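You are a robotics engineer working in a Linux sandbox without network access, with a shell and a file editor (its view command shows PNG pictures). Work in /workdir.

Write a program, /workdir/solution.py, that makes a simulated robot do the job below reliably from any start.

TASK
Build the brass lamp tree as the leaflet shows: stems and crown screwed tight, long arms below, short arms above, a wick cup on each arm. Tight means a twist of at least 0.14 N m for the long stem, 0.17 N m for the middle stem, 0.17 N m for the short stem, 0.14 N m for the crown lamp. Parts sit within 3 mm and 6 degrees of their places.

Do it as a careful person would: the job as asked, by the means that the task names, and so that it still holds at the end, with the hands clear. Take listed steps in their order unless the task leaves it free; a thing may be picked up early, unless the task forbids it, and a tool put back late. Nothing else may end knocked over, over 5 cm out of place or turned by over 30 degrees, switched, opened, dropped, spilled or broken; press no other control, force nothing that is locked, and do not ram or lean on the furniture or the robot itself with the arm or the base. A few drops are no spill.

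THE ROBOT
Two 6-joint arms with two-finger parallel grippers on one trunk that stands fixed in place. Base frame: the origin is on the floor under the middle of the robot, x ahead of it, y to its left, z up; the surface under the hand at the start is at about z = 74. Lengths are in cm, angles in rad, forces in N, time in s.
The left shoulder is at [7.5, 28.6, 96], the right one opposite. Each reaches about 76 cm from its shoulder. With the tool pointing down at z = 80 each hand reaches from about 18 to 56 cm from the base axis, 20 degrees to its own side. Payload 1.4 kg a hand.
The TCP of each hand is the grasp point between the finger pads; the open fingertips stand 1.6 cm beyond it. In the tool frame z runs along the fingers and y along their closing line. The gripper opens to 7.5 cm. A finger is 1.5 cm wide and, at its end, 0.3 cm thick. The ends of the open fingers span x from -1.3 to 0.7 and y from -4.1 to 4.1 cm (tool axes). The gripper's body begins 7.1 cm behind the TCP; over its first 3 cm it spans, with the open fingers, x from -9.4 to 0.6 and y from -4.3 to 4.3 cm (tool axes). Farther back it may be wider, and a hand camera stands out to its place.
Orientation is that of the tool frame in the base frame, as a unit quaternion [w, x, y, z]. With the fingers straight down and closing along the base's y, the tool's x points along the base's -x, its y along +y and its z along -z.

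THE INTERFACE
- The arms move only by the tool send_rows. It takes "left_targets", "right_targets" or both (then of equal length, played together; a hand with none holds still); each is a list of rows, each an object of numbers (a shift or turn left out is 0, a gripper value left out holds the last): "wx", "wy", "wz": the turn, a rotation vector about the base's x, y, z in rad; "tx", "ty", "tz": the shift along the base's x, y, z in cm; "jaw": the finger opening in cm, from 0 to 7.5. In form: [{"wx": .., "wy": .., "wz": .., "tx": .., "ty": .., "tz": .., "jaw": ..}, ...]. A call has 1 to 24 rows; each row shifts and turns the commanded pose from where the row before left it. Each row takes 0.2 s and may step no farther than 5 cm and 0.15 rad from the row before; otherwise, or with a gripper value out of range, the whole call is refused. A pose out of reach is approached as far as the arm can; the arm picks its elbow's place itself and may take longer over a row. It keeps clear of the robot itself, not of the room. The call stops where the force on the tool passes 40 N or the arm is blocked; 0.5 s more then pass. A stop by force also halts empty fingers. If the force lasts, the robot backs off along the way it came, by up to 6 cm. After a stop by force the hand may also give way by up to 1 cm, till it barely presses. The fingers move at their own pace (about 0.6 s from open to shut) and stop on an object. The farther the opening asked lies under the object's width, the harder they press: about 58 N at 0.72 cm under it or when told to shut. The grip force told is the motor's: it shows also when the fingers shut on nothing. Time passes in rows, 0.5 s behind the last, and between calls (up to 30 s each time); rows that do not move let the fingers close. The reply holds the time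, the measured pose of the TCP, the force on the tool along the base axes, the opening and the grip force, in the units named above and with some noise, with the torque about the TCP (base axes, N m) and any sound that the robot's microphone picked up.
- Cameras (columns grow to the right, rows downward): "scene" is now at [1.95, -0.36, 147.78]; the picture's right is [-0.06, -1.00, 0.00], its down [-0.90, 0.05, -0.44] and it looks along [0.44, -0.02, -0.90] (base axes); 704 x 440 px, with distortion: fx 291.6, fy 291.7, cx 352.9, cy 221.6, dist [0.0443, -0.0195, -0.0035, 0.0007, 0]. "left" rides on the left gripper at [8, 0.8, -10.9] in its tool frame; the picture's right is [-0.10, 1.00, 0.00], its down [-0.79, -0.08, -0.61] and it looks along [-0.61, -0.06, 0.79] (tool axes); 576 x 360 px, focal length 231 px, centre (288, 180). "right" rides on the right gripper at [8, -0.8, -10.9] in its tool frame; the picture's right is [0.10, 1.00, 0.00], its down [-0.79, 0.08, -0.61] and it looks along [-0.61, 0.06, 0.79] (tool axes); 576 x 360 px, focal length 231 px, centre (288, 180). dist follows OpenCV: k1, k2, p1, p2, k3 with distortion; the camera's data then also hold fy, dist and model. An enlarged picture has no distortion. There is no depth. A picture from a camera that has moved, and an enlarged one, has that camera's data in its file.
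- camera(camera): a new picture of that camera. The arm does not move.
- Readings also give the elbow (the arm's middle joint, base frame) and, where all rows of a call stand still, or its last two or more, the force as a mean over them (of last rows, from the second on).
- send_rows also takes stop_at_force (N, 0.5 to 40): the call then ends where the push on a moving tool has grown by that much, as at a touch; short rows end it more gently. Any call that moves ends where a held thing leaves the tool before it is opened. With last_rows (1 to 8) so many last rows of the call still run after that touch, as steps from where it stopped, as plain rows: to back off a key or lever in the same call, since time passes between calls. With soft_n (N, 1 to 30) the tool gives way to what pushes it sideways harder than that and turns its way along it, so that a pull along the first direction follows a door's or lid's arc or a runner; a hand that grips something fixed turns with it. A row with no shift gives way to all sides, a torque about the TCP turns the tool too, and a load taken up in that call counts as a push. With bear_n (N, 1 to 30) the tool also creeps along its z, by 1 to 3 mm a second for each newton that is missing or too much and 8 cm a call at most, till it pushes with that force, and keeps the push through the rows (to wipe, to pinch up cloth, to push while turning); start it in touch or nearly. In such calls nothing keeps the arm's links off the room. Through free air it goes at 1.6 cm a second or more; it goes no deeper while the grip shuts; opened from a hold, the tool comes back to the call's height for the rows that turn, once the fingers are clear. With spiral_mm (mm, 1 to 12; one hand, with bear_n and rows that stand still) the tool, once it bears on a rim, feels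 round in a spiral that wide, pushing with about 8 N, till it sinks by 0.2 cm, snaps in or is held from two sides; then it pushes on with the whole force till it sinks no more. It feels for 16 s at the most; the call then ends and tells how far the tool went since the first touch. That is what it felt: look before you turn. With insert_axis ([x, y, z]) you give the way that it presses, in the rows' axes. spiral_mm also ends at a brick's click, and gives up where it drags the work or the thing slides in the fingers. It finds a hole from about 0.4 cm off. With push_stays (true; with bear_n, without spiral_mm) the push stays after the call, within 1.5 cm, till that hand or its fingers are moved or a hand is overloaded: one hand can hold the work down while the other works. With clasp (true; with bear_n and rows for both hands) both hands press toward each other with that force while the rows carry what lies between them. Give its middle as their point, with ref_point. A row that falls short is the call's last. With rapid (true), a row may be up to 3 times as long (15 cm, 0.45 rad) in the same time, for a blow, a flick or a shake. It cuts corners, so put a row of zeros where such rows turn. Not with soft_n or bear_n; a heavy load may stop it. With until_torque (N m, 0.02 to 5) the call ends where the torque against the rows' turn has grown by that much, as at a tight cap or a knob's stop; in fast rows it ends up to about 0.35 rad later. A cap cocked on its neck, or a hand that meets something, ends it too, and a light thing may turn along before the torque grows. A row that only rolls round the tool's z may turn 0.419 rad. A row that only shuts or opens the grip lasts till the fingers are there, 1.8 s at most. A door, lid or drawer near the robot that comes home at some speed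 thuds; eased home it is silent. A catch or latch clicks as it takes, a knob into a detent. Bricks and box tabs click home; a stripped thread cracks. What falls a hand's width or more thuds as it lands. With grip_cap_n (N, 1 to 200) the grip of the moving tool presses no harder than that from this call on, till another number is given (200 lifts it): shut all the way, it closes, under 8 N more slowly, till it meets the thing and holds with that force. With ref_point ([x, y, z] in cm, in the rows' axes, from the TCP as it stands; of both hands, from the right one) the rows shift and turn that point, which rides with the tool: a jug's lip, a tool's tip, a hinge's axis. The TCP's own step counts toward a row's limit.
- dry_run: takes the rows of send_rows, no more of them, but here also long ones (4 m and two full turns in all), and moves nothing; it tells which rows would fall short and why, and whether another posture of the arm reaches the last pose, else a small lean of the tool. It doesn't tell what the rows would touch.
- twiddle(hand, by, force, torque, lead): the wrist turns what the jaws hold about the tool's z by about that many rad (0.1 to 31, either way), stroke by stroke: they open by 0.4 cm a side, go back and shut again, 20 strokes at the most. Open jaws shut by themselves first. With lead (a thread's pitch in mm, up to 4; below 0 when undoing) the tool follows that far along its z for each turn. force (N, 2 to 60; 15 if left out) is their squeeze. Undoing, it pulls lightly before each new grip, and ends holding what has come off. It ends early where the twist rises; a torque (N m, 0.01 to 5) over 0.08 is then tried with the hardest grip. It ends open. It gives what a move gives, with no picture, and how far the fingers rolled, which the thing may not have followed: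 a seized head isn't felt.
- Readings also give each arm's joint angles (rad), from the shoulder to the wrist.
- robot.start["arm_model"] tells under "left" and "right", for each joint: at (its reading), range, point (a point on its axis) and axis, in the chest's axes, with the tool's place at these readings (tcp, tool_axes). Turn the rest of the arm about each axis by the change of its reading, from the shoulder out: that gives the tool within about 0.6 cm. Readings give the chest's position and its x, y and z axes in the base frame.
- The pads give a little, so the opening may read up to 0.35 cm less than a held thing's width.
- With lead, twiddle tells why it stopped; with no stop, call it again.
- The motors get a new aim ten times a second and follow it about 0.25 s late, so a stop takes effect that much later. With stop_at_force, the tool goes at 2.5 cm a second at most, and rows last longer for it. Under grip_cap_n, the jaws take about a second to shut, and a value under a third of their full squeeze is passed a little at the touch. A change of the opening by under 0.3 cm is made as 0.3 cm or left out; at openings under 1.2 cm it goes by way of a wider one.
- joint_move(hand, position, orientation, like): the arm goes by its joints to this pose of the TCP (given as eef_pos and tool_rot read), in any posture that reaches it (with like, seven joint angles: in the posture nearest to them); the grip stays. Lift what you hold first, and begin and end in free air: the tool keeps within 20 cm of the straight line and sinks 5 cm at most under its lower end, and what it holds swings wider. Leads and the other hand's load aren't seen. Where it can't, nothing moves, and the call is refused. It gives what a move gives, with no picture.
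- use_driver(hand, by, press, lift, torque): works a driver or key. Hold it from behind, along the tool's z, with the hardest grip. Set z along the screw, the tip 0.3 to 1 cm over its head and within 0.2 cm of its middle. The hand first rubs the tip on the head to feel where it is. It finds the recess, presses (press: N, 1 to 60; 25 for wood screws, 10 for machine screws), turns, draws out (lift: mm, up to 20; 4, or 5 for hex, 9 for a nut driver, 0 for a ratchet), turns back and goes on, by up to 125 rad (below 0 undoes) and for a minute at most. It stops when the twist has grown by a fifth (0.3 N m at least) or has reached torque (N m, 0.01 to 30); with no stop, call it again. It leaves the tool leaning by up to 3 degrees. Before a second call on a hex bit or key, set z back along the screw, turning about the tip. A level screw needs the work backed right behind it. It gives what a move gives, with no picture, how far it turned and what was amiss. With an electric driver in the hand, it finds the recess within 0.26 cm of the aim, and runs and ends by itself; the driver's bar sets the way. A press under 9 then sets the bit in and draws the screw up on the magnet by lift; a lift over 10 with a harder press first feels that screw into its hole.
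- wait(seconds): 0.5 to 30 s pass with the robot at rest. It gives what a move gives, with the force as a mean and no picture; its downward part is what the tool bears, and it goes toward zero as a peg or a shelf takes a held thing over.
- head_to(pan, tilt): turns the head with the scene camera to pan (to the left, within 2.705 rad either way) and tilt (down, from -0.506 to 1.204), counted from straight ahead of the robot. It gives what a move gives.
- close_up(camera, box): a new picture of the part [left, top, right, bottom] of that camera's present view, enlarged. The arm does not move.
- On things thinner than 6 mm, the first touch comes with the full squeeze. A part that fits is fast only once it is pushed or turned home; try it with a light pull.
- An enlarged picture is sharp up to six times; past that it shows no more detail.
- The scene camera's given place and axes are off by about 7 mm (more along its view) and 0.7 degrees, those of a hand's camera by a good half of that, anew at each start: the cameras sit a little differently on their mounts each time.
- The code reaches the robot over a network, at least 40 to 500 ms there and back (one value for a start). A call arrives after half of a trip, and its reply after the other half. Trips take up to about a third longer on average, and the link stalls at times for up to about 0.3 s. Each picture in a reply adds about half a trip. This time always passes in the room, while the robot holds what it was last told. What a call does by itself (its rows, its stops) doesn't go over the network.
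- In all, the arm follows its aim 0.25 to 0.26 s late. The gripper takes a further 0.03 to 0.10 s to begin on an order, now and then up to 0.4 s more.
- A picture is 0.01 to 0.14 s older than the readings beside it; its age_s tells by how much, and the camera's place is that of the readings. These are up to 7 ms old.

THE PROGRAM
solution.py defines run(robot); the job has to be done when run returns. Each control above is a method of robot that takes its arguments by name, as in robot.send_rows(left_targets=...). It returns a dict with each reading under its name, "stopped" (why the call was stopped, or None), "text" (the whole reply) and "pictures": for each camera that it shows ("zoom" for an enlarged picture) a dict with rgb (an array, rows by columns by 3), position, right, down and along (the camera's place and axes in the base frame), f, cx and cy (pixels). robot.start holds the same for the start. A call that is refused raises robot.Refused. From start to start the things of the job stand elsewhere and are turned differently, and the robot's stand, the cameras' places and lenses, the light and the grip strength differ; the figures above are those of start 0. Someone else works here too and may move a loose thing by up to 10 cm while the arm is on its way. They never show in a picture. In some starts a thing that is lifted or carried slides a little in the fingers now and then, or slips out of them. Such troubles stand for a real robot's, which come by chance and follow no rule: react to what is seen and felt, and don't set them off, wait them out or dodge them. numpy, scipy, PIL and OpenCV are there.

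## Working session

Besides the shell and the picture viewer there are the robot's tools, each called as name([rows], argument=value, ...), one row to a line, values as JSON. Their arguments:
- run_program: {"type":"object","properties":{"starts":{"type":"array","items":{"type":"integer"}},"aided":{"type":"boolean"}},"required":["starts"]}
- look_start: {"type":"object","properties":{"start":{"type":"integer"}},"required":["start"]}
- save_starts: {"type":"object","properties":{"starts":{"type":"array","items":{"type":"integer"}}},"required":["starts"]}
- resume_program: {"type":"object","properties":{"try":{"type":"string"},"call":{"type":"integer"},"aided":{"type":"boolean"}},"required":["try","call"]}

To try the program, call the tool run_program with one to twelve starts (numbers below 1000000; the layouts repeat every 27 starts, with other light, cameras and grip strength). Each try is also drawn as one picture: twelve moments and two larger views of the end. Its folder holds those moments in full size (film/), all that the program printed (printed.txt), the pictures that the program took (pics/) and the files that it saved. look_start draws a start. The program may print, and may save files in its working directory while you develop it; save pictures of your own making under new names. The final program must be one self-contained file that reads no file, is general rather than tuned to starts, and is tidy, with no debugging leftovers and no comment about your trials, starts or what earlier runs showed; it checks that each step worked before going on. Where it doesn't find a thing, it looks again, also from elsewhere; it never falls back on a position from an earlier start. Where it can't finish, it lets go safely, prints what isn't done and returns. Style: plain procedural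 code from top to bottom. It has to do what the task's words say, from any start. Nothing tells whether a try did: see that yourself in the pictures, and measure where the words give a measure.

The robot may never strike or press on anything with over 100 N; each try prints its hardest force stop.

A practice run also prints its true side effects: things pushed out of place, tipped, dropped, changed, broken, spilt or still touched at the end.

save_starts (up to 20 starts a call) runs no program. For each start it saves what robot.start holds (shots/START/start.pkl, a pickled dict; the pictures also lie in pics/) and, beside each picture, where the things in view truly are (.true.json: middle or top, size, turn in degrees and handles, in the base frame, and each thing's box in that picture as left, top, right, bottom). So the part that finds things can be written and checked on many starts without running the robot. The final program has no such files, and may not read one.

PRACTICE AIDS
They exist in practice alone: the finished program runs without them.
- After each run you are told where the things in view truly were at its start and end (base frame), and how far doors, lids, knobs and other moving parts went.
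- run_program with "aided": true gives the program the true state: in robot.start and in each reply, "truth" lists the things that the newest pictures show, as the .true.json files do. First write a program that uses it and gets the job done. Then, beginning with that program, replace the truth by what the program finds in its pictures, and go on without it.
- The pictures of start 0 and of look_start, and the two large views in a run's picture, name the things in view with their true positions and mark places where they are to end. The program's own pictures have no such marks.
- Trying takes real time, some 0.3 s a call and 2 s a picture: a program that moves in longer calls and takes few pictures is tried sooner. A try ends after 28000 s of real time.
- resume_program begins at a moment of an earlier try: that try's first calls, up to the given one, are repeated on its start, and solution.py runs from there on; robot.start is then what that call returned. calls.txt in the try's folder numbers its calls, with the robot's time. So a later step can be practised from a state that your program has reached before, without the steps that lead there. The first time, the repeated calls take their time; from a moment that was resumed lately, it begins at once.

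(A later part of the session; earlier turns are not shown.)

```bash
cd /workdir && cat src/35_arms.py src/40_fit.py
```

```text
# ---------------------------------------------------------------- the robot's arms
# Joints: base turn, shoulder, elbow, wrist pitch, wrist yaw, roll.

LOWEST = np.array([-2.5, -1.536, 0.30, -1.536, -1.536, -2.059])
HIGHEST = np.array([2.5, 2.06, 3.054, 1.536, 1.536, 2.059])
UPPER_ARM, FOREARM, FOREARM_BEND, WRIST = 26.4, 25.224, 0.2402, 7.4
WRIST_TO_TCP = np.array([4.4, 0, 16.63])
JOINT_AXES = np.array([(0, 0, 1), (0, 1, 0), (0, 1, 0), (0, 1, 0), (-1, 0, 0), (0, 0, 1)], float)
WIDE_OPEN = 7.5


def links(side, q):
    """The frames of the six joints and of the tool."""
    q = np.asarray(q, float)
    frames = [shift(6, 30 * SIDE[side], 96) @ turn(2, q[..., 0])]
    for step in (shift(2, 0, 0) @ turn(1, q[..., 1]), shift(0, 0, UPPER_ARM) @ turn(1, q[..., 2] - FOREARM_BEND),
                 shift(0, 0, FOREARM) @ turn(1, q[..., 3] + FOREARM_BEND), shift(0, 0, WRIST) @ turn(0, -q[..., 4]),
                 turn(2, q[..., 5]), shift(*WRIST_TO_TCP)):
        frames.append(frames[-1] @ step)
    return frames


def forward(side, q):
    return links(side, q)[-1]


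def joints_for(side, T):
    """Joint angles for a tool pose; out of reach, the elbow's angle falls below its range."""
    wrist = T[..., :3, 3] - T[..., :3, :3] @ WRIST_TO_TCP - [6, 30 * SIDE[side], 96]
    azimuth = np.arctan2(wrist[..., 1], wrist[..., 0])
    R = turn(2, -azimuth) @ T
    pitch = np.arctan2(R[..., 0, 2], R[..., 2, 2]) % (2 * np.pi)
    out, up = norm(wrist[..., :2]) - 2 - WRIST * np.sin(pitch), wrist[..., 2] - WRIST * np.cos(pitch)
    cosine = (out ** 2 + up ** 2 - UPPER_ARM ** 2 - FOREARM ** 2) / (2 * UPPER_ARM * FOREARM)
    bend = np.arccos(np.clip(cosine, -1, 1)) - np.maximum(cosine - 1, 0)
    shoulder = np.arctan2(out, up) - np.arctan2(FOREARM * np.sin(bend), UPPER_ARM + FOREARM * np.cos(bend))
    return np.stack([azimuth, shoulder, bend + FOREARM_BEND, pitch - shoulder - bend - FOREARM_BEND,
                     np.arcsin(np.clip(R[..., 1, 2], -1, 1)), np.arctan2(R[..., 1, 0], R[..., 1, 1])], -1)


def joint_room(q):
    """How far the nearest joint is from the end of its range."""
    return np.minimum(q - LOWEST, HIGHEST - q).min(-1)


def jacobian(side, q):
    frames = links(side, q)
    axes = [frame[..., :3, :3] @ axis for frame, axis in zip(frames, JOINT_AXES)]
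    return np.stack([np.concatenate([np.cross(axis, (frames[-1] - frame)[..., :3, 3]), axis], -1)
                     for frame, axis in zip(frames, axes)], -1)


def finger_balls():
    """Balls (x, y, z, radius) that fill a shut finger on the tool's +y side."""
    balls = []
    for z in (1.45, 1.1, 0.7, 0.25, -0.3, -0.95, -1.7, -2.6, -3.7, -5.0, -6.4):
        radius = np.interp(z, (-5, -2.9, -1.35, 1.5), (1.05, 0.62, 0.34, 0.15))
        back = np.interp(z, (-5, -4, -3, 0.12, 1.55), (-9.4, -6.3, -4.6, -1.85, -0.65))
        xs = np.linspace(back + radius, 0.68 - radius, int((0.68 - back) / (2 * radius + 0.08)) + 1)
        balls += [(x, radius, z, radius) for x in xs]
    return np.array(balls)


FINGER_BALLS = finger_balls()
PALM_BALLS = np.array([(x, y, -8.3, 1.4) for x in np.linspace(-8.2, -0.7, 5) for y in np.linspace(-3.1, 3.1, 4)]
                      + [(-4.4, 0, z, 3.1) for z in (-10.5, -13)] + [(-4.4, 0, -16.6, 3.8)]
                      + [(x, 0, -11.8, 1.1) for x in np.arange(-0.5, 7, 1.4)] + [(8.2, 0, -11.7, 2.5)])
LINK_BALLS = {1: np.array([(0, 0, z, 4.8) for z in np.arange(2, 28, 4.0)]),
              2: np.array([(-5.8 * (1 - z / FOREARM), 0, z, 4.3) for z in np.arange(1, 26, 3.0)]),
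              3: np.array([(0, 0, 3.7, 3.9), (-3.8, 0, 3.5, 3.4), (-4, 0, WRIST, 3.5), (-7, 0, WRIST, 3.5)])}
FINGER_EDGE = np.array([(-4.5, 0.16, -2.99), (-1.79, 0, 0.12), (-0.66, 0.01, 1.46), (-0.49, 0.01, 1.57),
                        (0.48, 0.01, 1.55), (0.59, 0.24, 1.48), (0.69, 0.67, -1.35), (0.76, 1.24, -2.93),
                        (0.78, 2.1, -5.04)])


def gripper_balls(jaw):
    finger = FINGER_BALLS + [0, jaw / 2, 0, 0]
    return np.vstack([finger, finger * [1, -1, 1, 1], PALM_BALLS])


def carry_balls(T, balls):
    centres = apply(T, balls[:, :3])
    return np.concatenate([centres, np.broadcast_to(balls[:, 3:], centres.shape[:-1] + (1,))], -1)


def arm_balls(side, q):
    frames = links(side, q)
    return np.concatenate([carry_balls(frames[k], balls) for k, balls in LINK_BALLS.items()], -2)


def ball_shape(balls):
    centre = balls[:, :3].mean(0)
    return {"solids": [], "balls": balls, "middle": centre, "radius": np.max(norm(balls[:, :3] - centre) + balls[:, 3])}


def finger_outlines():
    """The edges of the open fingers that stand out against the room in their own camera."""
    rows = []
    for mirror in ((1, 1, 1), (1, -1, 1)):
        line = (FINGER_EDGE + [0, WIDE_OPEN / 2, 0]) * mirror
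        rows += [edge_rows(a + fractions(norm(b - a), 0.15)[:, None] * (b - a), unit(b - a), UP, -UP)
                 for a, b in zip(line, line[1:])]
    return {"solids": [], "edges": np.vstack(rows), "middle": np.zeros(3), "radius": 8}


def camera_mount(side):
    along, right = unit([-0.609, -0.0595 * SIDE[side], 0.791]), unit([-0.0972 * SIDE[side], 0.9953, 0])
    down = unit(np.cross(along, right))
    return pose(np.c_[np.cross(down, along), down, along], (8.0, 0.78 * SIDE[side], -10.93))


# ---------------------------------------------------------------- fitting shapes to the edges in pictures
# A frame is a dict with its pose "T" in its "parent" frame (or the room) and perhaps a "shape".
# A view is a picture with its pinhole figures and the frame of its camera.

def placed(frame):
    return frame["T"] if frame.get("parent") is None else placed(frame["parent"]) @ frame["T"]


def lineage(frame):
    return [] if frame is None else [frame] + lineage(frame.get("parent"))


def middle(frame):
    return apply(placed(frame), frame["shape"]["middle"])


def make_view(picture, camera):
    return {"rgb": picture["rgb"], "f": picture["f"], "centre": np.array([picture["cx"], picture["cy"]]) - 0.5,
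            "camera": camera, "levels": {}}


def project(view, points):
    """Pixels and depths of points of the room."""
    local = apply(inverse(placed(view["camera"])), points)
    depth = np.maximum(local[..., 2], 0.1)
    return view["f"] * local[..., :2] / depth[..., None] + view["centre"], depth


def in_picture(view, pixels, border=2):
    return np.all((pixels > border) & (pixels < np.array(view["rgb"].shape[1::-1]) - 1 - border), -1)


def paint(canvas, view, frame, value, corner=(0, 0)):
    """Fills the silhouette of a frame's shape on a canvas that begins at that corner of the view."""
    relative = inverse(placed(view["camera"])) @ placed(frame)
    for solid in frame["shape"]["solids"]:
        local = apply(relative, solid["slices"])
        pixels = view["f"] * local[..., :2] / np.maximum(local[..., 2:], 0.5) + view["centre"] - corner
        for outline in np.round(pixels * 8).astype(np.int32):
            cv2.fillPoly(canvas, [cv2.convexHull(outline) if "at" in solid else outline], value, shift=3)
    return canvas


def hidden_from(eye, points, frames, margin=0.08):
    hidden = np.zeros(len(points), bool)
    if not len(points):
        return hidden
    centre = points.mean(0)
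    reach, sight = norm(points - centre).max(), unit(eye - centre)
    for frame in frames:
        offset = middle(frame) - centre
        if norm(offset - sight * max(offset @ sight, 0)) < reach + frame["shape"]["radius"]:
            back = inverse(placed(frame))
            hidden[~hidden] = hidden_by(frame["shape"], apply(back, points[~hidden]), apply(back, eye), margin)
    return hidden


def visible_edges(view, frame, others, most=420):
    """The contour of a frame's shape, as far as the view shows it."""
    T, eye = placed(frame), placed(view["camera"])[:3, 3]
    local_eye = apply(inverse(T), eye)
    points, tangents, outward = contour(frame["shape"], local_eye)
    room = apply(T, points)
    across_sight = norm(np.cross(tangents, unit(local_eye - points))) > 0.3
    keep = np.flatnonzero(in_picture(view, project(view, room)[0]) & across_sight)
    keep = keep[::1 + len(keep) // (2 * most)]
    keep = keep[~hidden_by(frame["shape"], points[keep], local_eye, -0.025)]
    keep = keep[~hidden_from(eye, room[keep], [o for o in others if o is not frame])]
    return points[keep], tangents[keep], outward[keep]


def edge_geometry(view, frame, edges):
    """Room points, pixels and picture normals of edges, and how a shift in the room moves them."""
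    T, camera = placed(frame), placed(view["camera"])
    relative = inverse(camera) @ T
    local = apply(relative, edges[0])
    plane = np.cross(local, edges[1] @ relative[:3, :3].T)
    plane[np.sum(plane * (edges[2] @ relative[:3, :3].T), 1) < 0] *= -1
    plane /= norm(plane[:, :2])[:, None] + 1e-12
    scale = view["f"] / np.maximum(local[:, 2:], 0.1)
    return apply(T, edges[0]), scale * local[:, :2] + view["centre"], plane[:, :2], scale * plane @ camera[:3, :3].T


def against_background(view, frame, edges, pixels, normals, others):
    """Which edges have something other than brass behind them."""
    cell = 0.07 * view["f"] / project(view, middle(frame))[1]
    beyond = pixels / cell + 2 * normals
    corner = beyond.min(0) - 1
    canvas = np.zeros((beyond.max(0) - corner + 2).astype(int)[::-1], np.uint8)
    coarse = dict(view, f=view["f"] / cell, centre=view["centre"] / cell)
    for thing in [frame] + [o for o in others if o is not frame and norm(middle(o) - middle(frame)) < 12]:
        if thing.get("kind") in KIT:
            paint(canvas, coarse, thing, 1, corner)
    column, line = np.round(beyond - corner).astype(int).T
    return (norm(edges[2]) > 0) & (canvas[line, column] == 0) & (frame.get("kind") in KIT)


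def colours_at(view, pixels, step):
    """Colours at pixels (rows by columns by 2), from a copy of the picture as coarse as step."""
    level = int(np.clip(np.log2(max(step, 1)) + 0.4, 0, 4))
    levels = view["levels"]
    for k in range(level + 1):
        if k not in levels:
            levels[k] = cv2.pyrDown(levels[k - 1]) if k else cv2.GaussianBlur(view["rgb"], (0, 0), 0.6)
    where = (pixels / 2 ** level).astype(np.float32)
    return cv2.remap(levels[level], where, None, cv2.INTER_LINEAR, borderMode=cv2.BORDER_REPLICATE).astype(np.float32)


def yellowness(rgb):
    """About 0.7 on brass, 0.35 on wood and 0 on the table, the leaflet and the robot."""
    warm = (rgb[..., 0] + rgb[..., 1]) / 2
    return (warm - rgb[..., 2]) / (warm + 6)


def contrast(a, b):
    change = a - b
    grey = (change[..., 0] + change[..., 1] + change[..., 2]) / 3
    brightness = (a[..., 1] + b[..., 1]) / 2
    return np.sqrt((grey ** 2 + 1.5 * norm(change - grey[..., None]) ** 2) * 100 / (brightness + 20))


def edge_strength(inner, outer, beyond, along, is_rim):
    """0 to 1: how much colours look like the sides of an edge; a rim is yellow within, but not beyond."""
    strength = np.maximum(contrast(inner, outer) - 0.8 * along - 1.5, 0)
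    fall = np.clip((yellowness(inner) - yellowness(outer)) / 0.2 + 0.4, 0, 1)
    plain = np.clip((0.55 - yellowness(beyond)) / 0.15, 0, 1)
    return strength / (strength + 8) * np.where(is_rim, 0.2 + 0.8 * fall * plain, np.float32(0.75))


def edge_candidates(view, pixels, normals, is_rim, spread):
    """Offsets along each normal at which the picture has an edge, and those edges' strengths."""
    step = max(1.0, spread / 2.5)
    offsets = np.arange(-9, 10) * step
    line = pixels[:, None] + offsets[:, None] * normals[:, None]
    sideways = (normals[:, ::-1] * [step, -step])[:, None]
    one, two = colours_at(view, line + sideways, step), colours_at(view, line - sideways, step)
    colour = (one + two + colours_at(view, line, step)) / 3
    slope = norm(colour[:, 2:] - colour[:, :-2])
    before, here, after = slope[:, :-2], slope[:, 1:-1], slope[:, 2:]
    along = contrast(one, two)[:, 2:-2]
    strength = edge_strength(colour[:, 1:-3], colour[:, 3:-1], colour[:, 4:], along, is_rim[:, None])
    strength *= (here >= before) & (here > after)
    fine = np.clip(0.5 * (after - before) / np.maximum(2 * here - before - after, 1e-6), -0.5, 0.5)
    best = np.argsort(-strength, 1)[:, :4]
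    return np.take_along_axis(offsets[2:-2] + fine * step, best, 1), np.take_along_axis(strength, best, 1)


def belief(frame, shift_sigma, turn_sigma):
    """A frame set free for fitting, with how far it may lie from its present pose (parent's axes)."""
    return frame, frame["T"].copy(), np.diag(1 / np.r_[np.ones(3) * shift_sigma, np.ones(3) * turn_sigma] ** 2)


def fit(pairs, beliefs, others=(), spreads=(0.2, 0.1, 0.05, 0.02)):
    """Moves the freed frames until the shapes lie on the pictures' edges.

    pairs are (view, frame); spreads are the search widths in cm, pass by pass. Returns for each pair the
    share of its visible contour that met an edge and the number of its points, and the poses' covariance.
    """
    index = {id(frame): 6 * k for k, (frame, _, _) in enumerate(beliefs)}
    size = 6 * len(beliefs)
    for spread in spreads:
        terms = []
        for k, (view, frame) in enumerate(pairs):
            edges = visible_edges(view, frame, others)
            if len(edges[0]) >= 6:
                _, pixels, normals, gain = edge_geometry(view, frame, edges)
                width = max(0.8, spread * np.median(norm(gain)))
                is_rim = against_background(view, frame, edges, pixels, normals, others)
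                terms.append((k, edges, pixels, width, *edge_candidates(view, pixels, normals, is_rim, width)))
        shares, counts = np.zeros(len(pairs)), np.zeros(len(pairs))
        for narrowing in (1.0, 0.8, 0.6):
            hessian, gradient = np.zeros((size, size)), np.zeros(size)
            for frame, expected, information in beliefs:
                part = slice(index[id(frame)], index[id(frame)] + 6)
                hessian[part, part] += information
                gradient[part] += information @ difference(expected, frame["T"])
            for k, edges, first_pixels, width, offsets, strengths in terms:
                view, frame = pairs[k]
                points, pixels, normals, gain = edge_geometry(view, frame, edges)
                errors = offsets - np.sum((pixels - first_pixels) * normals, 1)[:, None]
                odds = strengths ** 2 * np.exp(-0.5 * (errors / max(width * narrowing, 0.7)) ** 2)
                total = odds.sum(1)
                trust = total / (total + 0.03)
                shares[k], counts[k] = trust.mean(), len(trust)
                error = (odds * errors).sum(1) / (total + 1e-9)
                weight = trust / max(width * 0.7, 1.0) ** 2 / max(1, len(trust) / 120)
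                blocks, columns = [], []
                moving, watching = lineage(frame), lineage(view["camera"])
                for sign, chain, shared in ((1, moving, watching), (-1, watching, moving)):
                    for link in chain:
                        if id(link) in index and not any(link is s for s in shared):
                            axes = np.eye(3) if link.get("parent") is None else placed(link["parent"])[:3, :3]
                            lever = np.cross(points - placed(link)[:3, 3], gain)
                            blocks += [sign * gain @ axes, sign * lever @ axes]
                            columns += range(index[id(link)], index[id(link)] + 6)
                if blocks:
                    J = np.hstack(blocks)
                    hessian[np.ix_(columns, columns)] += J.T @ (J * weight[:, None])
                    gradient[columns] += J.T @ (weight * error)
            step = np.linalg.solve(hessian, gradient)
            for frame, _, _ in beliefs:
                frame["T"] = nudged(frame["T"], step[index[id(frame)]:][:6])
    return shares, counts, np.linalg.inv(hessian)


def likely_shifts(view, frames, others, reach, count=2):
    """Shifts in the room, across the line of sight and within reach, that bring the frames onto edges."""
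    found = [(frame, visible_edges(view, frame, others, 150)) for frame in frames]
    found = [(frame, edges, *edge_geometry(view, frame, edges)) for frame, edges in found if len(edges[0]) >= 6]
    if not found:
        return [np.zeros(3)]
    points, pixels, normals = (np.vstack([f[k] for f in found]) for k in (2, 3, 4))
    is_rim = np.concatenate([against_background(view, *f[:2], *f[3:5], others) for f in found])
    scale = view["f"] / np.median(project(view, points)[1])
    step = max(1.0, scale * max(0.07, reach / 22))
    span = int(reach * scale / step) + 1
    corner = pixels.min(0) - (span + 2) * step
    cells = np.round((pixels - corner) / step).astype(int)
    grid = corner + step * np.dstack(np.meshgrid(*(np.arange(n + span + 3) for n in cells.max(0))))
    sector = np.round(np.arctan2(normals[:, 1], normals[:, 0]) / (np.pi / 6)).astype(int) % 12
    around = [colours_at(view, grid + step * np.array([np.cos(a), np.sin(a)]), step) for a in np.arange(12) * np.pi / 6]
    score = np.zeros((2 * span + 1, 2 * span + 1), np.float32)
    for k in np.unique(sector):
        along = contrast(around[(k + 3) % 12], around[k - 3])
        both = edge_strength(around[k - 6], around[k], around[k], along, np.array([False, True])[:, None, None])
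        for (u, v), rim in zip(cells[sector == k], is_rim[sector == k]):
            score += both[int(rim), v - span:v + span + 1, u - span:u + span + 1]
    score = cv2.GaussianBlur(score, (0, 0), 0.7)
    peaks = np.argwhere((score == cv2.dilate(score, np.ones((5, 5)))) & (score >= 0.75 * score.max()))
    peaks = sorted(peaks, key=lambda p: -score[p[0], p[1]])[:count]
    return [placed(view["camera"])[:3, :2] @ (p[::-1] - span) * step / scale for p in peaks]
```

```bash
cd /workdir && cat src/50_find.py src/60_motion.py exp/dog.py exp/log.py
```

```text
# ---------------------------------------------------------------- finding things in a picture of the table

def stitched(pictures):
    """One picture from enlarged ones that were all taken from the same place."""
    f = pictures[0]["f"]
    spans = [(np.array([[0, 0], p["rgb"].shape[1::-1]]) - [p["cx"], p["cy"]]) * f / p["f"] for p in pictures]
    corner = np.floor(np.min(spans, (0, 1)))
    rgb = np.zeros((*np.ceil(np.max(spans, (0, 1)) - corner).astype(int)[::-1], 3), np.uint8)
    for p, span in zip(pictures, spans):
        (left, top), (right, bottom) = (span - corner + [[2], [-1]]).astype(int)
        grid = np.dstack(np.meshgrid(np.arange(left, right), np.arange(top, bottom))) + corner + 0.5
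        where = grid * p["f"] / f + [p["cx"] - 0.5, p["cy"] - 0.5]
        rgb[top:bottom, left:right] = cv2.remap(p["rgb"], where.astype(np.float32), None, cv2.INTER_CUBIC)
    return {"rgb": rgb, "f": f, "cx": -corner[0], "cy": -corner[1]}


def on_level(view, pixels, height):
    """Where the lines of sight through pixels meet a level plane."""
    camera = placed(view["camera"])
    rays = np.insert((np.asarray(pixels, float) - view["centre"]) / view["f"], 2, 1, -1) @ camera[:3, :3].T
    return camera[:3, 3] + rays * (height - camera[2, 3]) / np.minimum(rays[..., 2:], -0.02)


def shrunk(view, factor):
    rgb = cv2.resize(view["rgb"], None, fx=1 / factor, fy=1 / factor, interpolation=cv2.INTER_AREA)
    return dict(view, rgb=rgb, f=view["f"] / factor, centre=(view["centre"] + 0.5) / factor - 0.5, levels={})


def materials(rgb):
    """Masks of what looks like brass, wood, the green table and paper."""
    rgb = rgb.astype(np.float32)
    red, green, blue = rgb[..., 0], rgb[..., 1], rgb[..., 2]
    yellow = yellowness(rgb)
    brass = (yellow + np.maximum(green - 185, 0) / 150 + 0.2 * (green > 0.95 * red) > 0.54) & (yellow > 0.2)
    brass |= (red > 243) & (green > 238)
    wood = ~brass & (yellow > 0.17) & (red > green) & (green > 45)
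    cloth = ~brass & (green > 1.1 * red) & (green > blue)
    paper = (blue > 150) & (abs(yellow) < 0.17)
    return [mask.astype(np.uint8) for mask in (brass, wood, cloth, paper)]


def blobs(mask, least):
    """The pixels (column, row) of each patch of at least so many, the largest first."""
    _, labels, stats, _ = cv2.connectedComponentsWithStats(mask)
    order = [k for k in np.argsort(-stats[:, 4]) if k and stats[k, 4] >= least]
    return [np.argwhere(labels[y:y + h, x:x + w].T == k) + [x, y] for k in order for x, y, w, h in [stats[k, :4]]]


def opened(mask, size):
    return cv2.morphologyEx(mask, cv2.MORPH_OPEN, np.ones((size, size), np.uint8))


def make_thing(kind, T):
    return {"kind": kind, "shape": SHAPES[kind], "T": T, "parent": None}


def floor_under(points, boards):
    """The height of the table or of a board under each point."""
    floor = np.full(points.shape[:-1], TABLE)
    for board in boards:
        x, y, _ = np.moveaxis(apply(inverse(board["T"]), points), -1, 0)
        half_x, half_y, top = board["shape"]["box"][1]
        height = np.where((x > half_x - RAIL + 0.1) & (board["kind"] == "rack"), top, BOARD)
        floor = np.where((abs(x) < half_x - 0.1) & (abs(y) < half_y - 0.1), TABLE + height, floor)
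    return floor


def settle(view, thing, boards):
    """Slides a thing along the line of sight until it rests on the table or a board."""
    sight = placed(view["camera"])[:3, 3] - middle(thing)
    points = apply(thing["T"], skin(thing["shape"]))
    lifts = (TABLE - points[:, 2].min() + np.arange(0, 3.3, 0.05))[:, None] * sight / sight[2]
    tried = points + lifts[:, None]
    clear = np.mean(tried[..., 2] < floor_under(tried, boards) - 0.06, 1) < 0.01
    thing["T"] = moved(thing["T"], lifts[np.argmax(clear)])


def near_board(point, boards, reach):
    return any(shape_distance(b["shape"], apply(inverse(b["T"]), point)) < reach for b in boards)


def find_boards(view, small, wood):
    boards = []
    for pixels in blobs(opened(wood, 5), 1500)[:4]:
        (x, y), size, angle = cv2.minAreaRect(on_level(small, pixels[::3], TABLE + 1.2)[:, :2].astype(np.float32))
        kind = "rack" if max(size) > 22 else "peg board"
        if 11 < max(size) < 36 and min(size) > 3.5 and all(b["kind"] != kind for b in boards):
            yaw = wrap(np.radians(angle) + (np.pi / 2 if size[0] > size[1] else 0), np.pi)
            tries = []
            for extra in (-0.04, 0, 0.04, np.pi):
                board = make_thing(kind, shift(x, y, TABLE) @ turn(2, yaw + extra))
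                board["T"] = moved(board["T"], likely_shifts(view, [board], [], 3.0)[0])
                settle(view, board, [])
                shares, _, _ = fit([(view, board)], [belief(board, [1, 1, 0.001], [1e-4, 1e-4, 0.1])],
                                   spreads=(0.3, 0.2, 0.1, 0.06))
                tries.append((shares[0], board))
            share, board = max(tries, key=lambda t: t[0])
            boards += [board] * bool(share > 0.3)
    return boards


def attitudes(kind, leaning):
    """Rests and rotations in which to look for a kind: lying on the table, or propped up anyhow."""
    rests = RESTS[kind]
    if leaning and "arm" in kind:
        rests = [(roll, pitch) for roll in (0, 30, -30, 60, -60, 90, -90, 120, -120) for pitch in (-18, 2, 22)]
    elif leaning:
        rests = [(0, pitch) for pitch in ((55, 70, 82, 95, 108, 122) if "stem" in kind else (12, 28, 50, 85))]
    found = []
    for rest, (roll, pitch) in enumerate(np.radians(rests)):
        yaws = [0] if pitch == 0 and "arm" not in kind else np.arange(24) * np.pi / 12
        found += [(rest, turn(2, yaw) @ turn(1, pitch) @ turn(0, roll)) for yaw in yaws]
    return found


def best_cover(small, evidence, pixels, kind, R):
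    """How well a kind, turned by R, can cover the patch of those pixels, and the thing that does so."""
    shape, centre = SHAPES[kind], on_level(small, pixels.mean(0), TABLE + 1.2)
    scale = small["f"] / project(small, centre)[1]
    half = int(shape["radius"] * scale * 1.2) + 2
    corner = np.round(pixels.mean(0)).astype(int) - half
    thing = make_thing(kind, moved(R, centre - apply(R, shape["middle"])))
    stamp = paint(np.zeros((2 * half, 2 * half), np.uint8), small, thing, 1, corner)
    x, y, w, h = cv2.boundingRect(stamp)
    start = np.minimum(pixels.min(0), pixels.max(0) - [w, h]) - 4
    size = np.maximum(pixels.max(0), pixels.min(0) + [w, h]) + 5 - start
    window = cv2.getRectSubPix(evidence, size.tolist(), (start + (size - 1) / 2).tolist())
    scores = cv2.matchTemplate(window, stamp[y:y + h, x:x + w].astype(np.float32), cv2.TM_CCORR)
    _, score, _, best = cv2.minMaxLoc(scores)
    slide = placed(small["camera"])[:3, :2] @ (start + best - corner - [x, y]) / scale
    return score / len(pixels), dict(thing, T=moved(thing["T"], slide))


def silhouette_guesses(small, evidence, pixels, kinds, leaning):
    """A few different things whose silhouettes cover the patch well."""
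    soft, rough, hopeless = cv2.GaussianBlur(evidence, (0, 0), 1.0), [], set()
    for kind in kinds:
        for rest, R in attitudes(kind, leaning):
            if kind not in hopeless:
                score = best_cover(small, soft, pixels, kind, R)[0]
                rough.append((score, (kind, rest), R))
                hopeless |= {kind} if score < -3.5 else set()
    rough = sorted(rough, key=lambda g: -g[0])[:150]
    varied = [g for k, g in enumerate(rough) if sum(better[1] == g[1] for better in rough[:k]) < 2][:14]
    guesses = [max((best_cover(small, evidence, pixels, kind, turn(2, yaw) @ R) for yaw in (-0.09, 0, 0.09)),
                   key=lambda g: g[0]) for _, (kind, _), R in varied]
    guesses.sort(key=lambda g: oddness(g[1]) - g[0])
    return [thing for score, thing in guesses[:6] if score > guesses[0][0] - 0.2]


def oddness(thing):
    """A small handicap for a thing that has fallen over."""
    return 0.07 * (thing["T"][2, 2] < (-0.6 if "arm" in thing["kind"] or "stem" in thing["kind"] else 0.9))


def overlap(small, evidence, thing, pixels):
    """1 where a thing's silhouette is just the patch of those pixels, less where either stands out."""
    corner = np.round(project(small, middle(thing))[0]).astype(int) - 110
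    stamp = paint(np.zeros((221, 221), np.uint8), small, thing, 1, corner)
    window = cv2.getRectSubPix(evidence, (221, 221), (corner + 110.0).tolist())
    local = np.clip(pixels - corner, 0, 220)
    covered = cv2.dilate(stamp, None)[local[:, 1], local[:, 0]].sum()
    bare = -np.minimum(window, 0)[cv2.erode(stamp, None) > 0].sum()
    return covered / len(pixels), bare / max(stamp.sum(), 1)


def turn_to_slots(views, hub, others):
    """Turns a hub about its axis until its slots lie on the dark places of its face."""
    angles = np.arange(120) * np.pi / 60
    period = 120 // SLOTS[hub["kind"]]
    darkness = np.zeros(120)
    for view in views:
        eye = placed(view["camera"])[:3, 3]
        face = HUB_HEIGHT * (apply(inverse(placed(hub)), eye)[2] > 0)
        ring = apply(placed(hub) @ turn(2, angles), [(SLOT_RADIUS + d, 0, face) for d in (-0.2, 0, 0.2)])
        pixels = project(view, ring)[0]
        covered = hidden_from(eye, ring.reshape(-1, 3), [o for o in others if o is not hub]).reshape(120, 3)
        seen = in_picture(view, pixels) & ~covered
        if seen.sum() > 30:
            red = colours_at(view, pixels, 1)[..., 0]
            darkness += np.sum(seen * np.clip(0.55 - red / (np.percentile(red[seen], 70) + 1), -0.15, 0.3), 1)
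    folded = darkness.reshape(-1, period).sum(0)
    best = np.argmax(sum(np.roll(folded, k) * (5 - abs(k)) for k in range(-4, 5)))
    hub["T"] = hub["T"] @ turn(2, wrap(angles[best], angles[period]))


def identify(view, small, evidence, pixels, kinds, boards, others):
    """The thing that a patch of brass shows, or None."""
    best = (0, {"quality": 0})
    by_board = near_board(on_level(small, pixels.mean(0), TABLE + 1.2), boards, 5)
    for leaning in (False, True)[:1 + by_board]:
        for thing in silhouette_guesses(small, evidence, pixels, kinds, leaning):
            settle(view, thing, boards)
            tilt = 0.25 if leaning else 0.02 if "arm" in thing["kind"] or thing["T"][2, 2] < 0.9 else 0.002
            for spreads in ((0.25, 0.15, 0.1), (0.07, 0.04)):
                if "hub" in thing["kind"]:
                    turn_to_slots([view], thing, others)
                shares, _, _ = fit([(view, thing)], [belief(thing, [1, 1, tilt * 4], [tilt, tilt, 0.3])], others, spreads)
                settle(view, thing, boards)
            covered, bare = overlap(small, evidence, thing, pixels)
            thing["quality"] = 0.6 * shares[0] + 0.4 * covered - 2 * bare - 0.02 * leaning - oddness(thing)
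            best = max(best, (thing["quality"] + 0.5 * covered, thing), key=lambda b: b[0])
        if best[1]["quality"] > 0.84:
            break
    return best[1] if best[1]["quality"] > 0.52 else None


def brass_evidence(small, region, boards):
    """1 where the view shows a part, -1 where it shows none, about 0 where the rail could hide one."""
    brass, wood, _, _ = materials(small["rgb"])
    wooden, rail = np.zeros_like(brass), np.zeros_like(brass)
    for board in boards:
        paint(wooden, small, board, 1)
        if board["kind"] == "rack":
            paint(rail, small, dict(board, shape=RAIL_SHAPE), 1)
    pale = wood & cv2.dilate(brass, None, iterations=4) | (small["rgb"][..., 0] > 200) & region
    brass |= pale & (1 - cv2.dilate(wooden, None, iterations=2))
    _, labels, stats, _ = cv2.connectedComponentsWithStats(1 - brass, connectivity=4)
    return np.where(brass | (stats[labels, 4] < 110), 1, np.where(rail, -0.15, -1)).astype(np.float32)


def find_parts(view, small, region, kinds, boards, known):
    """Things of those kinds in a region of the small view, apart from the known frames."""
    evidence = brass_evidence(small, region, boards)
    found, covers, given_up = [], list(known), np.zeros_like(region)
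    for _ in range(45):
        if covers:
            taken = np.zeros_like(region)
            for frame in covers:
                paint(taken, small, frame, 1)
            evidence[cv2.dilate(taken, None, iterations=2) > 0] = 0
        patches = blobs(((evidence > 0) & (region > 0) & (given_up == 0)).astype(np.uint8), 45)
        if not patches:
            break
        thing = identify(view, small, evidence, patches[0], kinds, boards, boards + known + found)
        covers = [thing] if thing else []
        found += covers
        if not thing:
            given_up[patches[0][:, 1], patches[0][:, 0]] = 1
    return found


def find_table(small, cloth, paper):
    """The table's outline in the room, the ends of the leaflet's lower edge, and the free top's mask."""
    green = 1 - opened(1 - opened(cloth, 7), 25)
    outline = cv2.convexHull(blobs(green, 1)[0].astype(np.int32))
    region = cv2.erode(cv2.fillPoly(np.zeros_like(cloth), [outline], 1), None, iterations=3)
    leaflet = None
    for pixels in blobs(opened(paper, 3) & region, 1500)[:1]:
        sheet = cv2.convexHull(pixels.astype(np.int32))
        cv2.fillPoly(region, [sheet], 0)
        corners = on_level(small, cv2.approxPolyDP(sheet, 4, True)[:, 0], TABLE)
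        sides = np.stack([corners, np.roll(corners, -1, 0)], 1)
        leaflet = min(sides, key=lambda s: s[:, 0].mean() - 2 * min(abs(s[0, 1] - s[1, 1]), 20))
    return on_level(small, outline[:, 0], TABLE)[:, :2].astype(np.float32), leaflet, region


# ---------------------------------------------------------------- moving the arms
# Friction leaves each joint short of its aim. "lag" holds by how much, for either way of turning; it is
# added to the aims and learnt anew from every move.

FRICTION_LAG = np.array([0.007, 0.030, 0.019, 0.018, 0.013, 0.013])


def read_joints(reply, side):
    """Joint angles, made finer with the tool pose that is read beside them."""
    j, s = reply[side + "_joint angles"], SIDE[side]
    q = np.array([-s * j[0], j[1], j[3], j[4], s * (j[5] - np.pi / 2), -s * j[6]])
    T = pose(Rotation.from_quat(np.roll(reply[side + "_tool_rot"], -1)).as_matrix(), reply[side + "_eef_pos"])
    weights = np.repeat([0.06, 0.6], 3)
    J = jacobian(side, q) * weights[:, None]
    return q + np.linalg.solve(J.T @ J + np.eye(6), J.T @ (weights * difference(T, forward(side, q))))


def make_hand(robot, side):
    """A hand is the frame of its tool, with all that is known of its arm."""
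    hand = {"robot": robot, "side": side, "parent": None, "held": None, "lag": np.array([-FRICTION_LAG, FRICTION_LAG]),
            "way": np.zeros(6), "aim": forward(side, read_joints(robot.start, side))}
    hand["camera"] = {"T": camera_mount(side), "parent": hand}
    take_readings(hand, robot.start)
    return hand


def take_readings(hand, reply):
    side = hand["side"]
    hand.update(q=read_joints(reply, side), jaw=reply[side + "_gripper_width"], reply=reply)
    hand["T"] = forward(side, hand["q"])
    arm = carry_balls(inverse(forward(side, hand["q"])), arm_balls(side, hand["q"]))
    hand["shape"] = ball_shape(np.vstack([gripper_balls(hand["jaw"]), arm]))


def send(hand, aims, jaw=None, **options):
    """Sends the tool's aim through these poses. Tells why it was stopped, if it was."""
    for first in range(0, len(aims), 24):
        rows = []
        for aim in aims[first:first + 24]:
            rows.append(dict(zip(("tx", "ty", "tz", "wx", "wy", "wz"), difference(aim, hand["aim"]).tolist())))
            hand["aim"] = aim
        if jaw is not None:
            rows[0]["jaw"] = float(jaw)
        take_readings(hand, hand["robot"].send_rows(**{hand["side"] + "_targets": rows}, **options))
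        if hand["reply"]["stopped"]:
            hand["aim"] = forward(hand["side"], hand["q"])
            return hand["reply"]["stopped"]
    return None


def even_steps(side, corners, pace):
    """Tool poses along straight lines between sets of joint angles, each a row's length apart at the most."""
    poses = []
    for a, b in zip(corners, corners[1:]):
        T = forward(side, np.linspace(a, b, 13))
        steps = np.array([difference(to, start) for start, to in zip(T, T[1:])])
        count = int(12 * max(norm(steps[:, :3]).max() / 4.6, norm(steps[:, 3:]).max() / 0.14) / pace) + 1
        poses += list(forward(side, np.linspace(a, b, count + 1)[1:]))
    return poses


def follow(hand, path, jaw=None, pace=1.0, **options):
    """Moves the joints through a path, making up for their friction."""
    side, joints = hand["side"], np.arange(6)
    corners, here = [joints_for(side, hand["aim"])], hand["q"]
    for q in path:
        turning = abs(q - here) > 0.004
        hand["way"] = np.where(turning, np.sign(q - here), hand["way"])
        lag = hand["lag"][(hand["way"] > 0).astype(int), joints]
        if abs(q - here).max() < 0.4:
            corners.append(np.where(turning, here + lag, corners[-1]))
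        corners.append(np.where(turning, q + lag, corners[-1]))
        swept, here = abs(q - here) > 0.015, np.where(turning, q, here)
    corners = np.clip(corners, LOWEST - [0, 0, 0.05, 0, 0, 0], HIGHEST)
    stopped = send(hand, even_steps(side, corners, pace), jaw, **options)
    if not stopped:
        surprise = np.where(swept, corners[-1] - hand["q"] - lag, 0)
        hand["lag"][(hand["way"] > 0).astype(int), joints] += surprise
    return stopped


import signal, faulthandler
class TimeUp(BaseException): pass
def watchdog(seconds):
    def ring(*a): raise TimeUp()
    try: faulthandler.dump_traceback_later(seconds+90,exit=True,file=open('hang.txt','w'))
    except Exception as e: print('no faulthandler',e)
    try: signal.signal(signal.SIGALRM,ring);signal.alarm(seconds)
    except Exception as e: print('no alarm',e)
import pickle,time
np.set_printoptions(precision=3,suppress=True,linewidth=200)
LOG=[]
def shot(robot,tag,cam,box=None):
    r=robot.camera(camera=cam) if box is None else robot.close_up(camera=cam,box=[float(b) for b in box])
    p=dict(r['pictures'][cam if box is None else 'zoom'])
    p.update(tag=tag,cam=cam,box=box,read={k:v for k,v in r.items() if k not in('pictures','text')})
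    LOG.append(p);return p
def dump():
    for p in LOG: p['rgb']=cv2.imencode('.png',p['rgb'])[1]
    pickle.dump(LOG,open('log.pkl','wb'))
```

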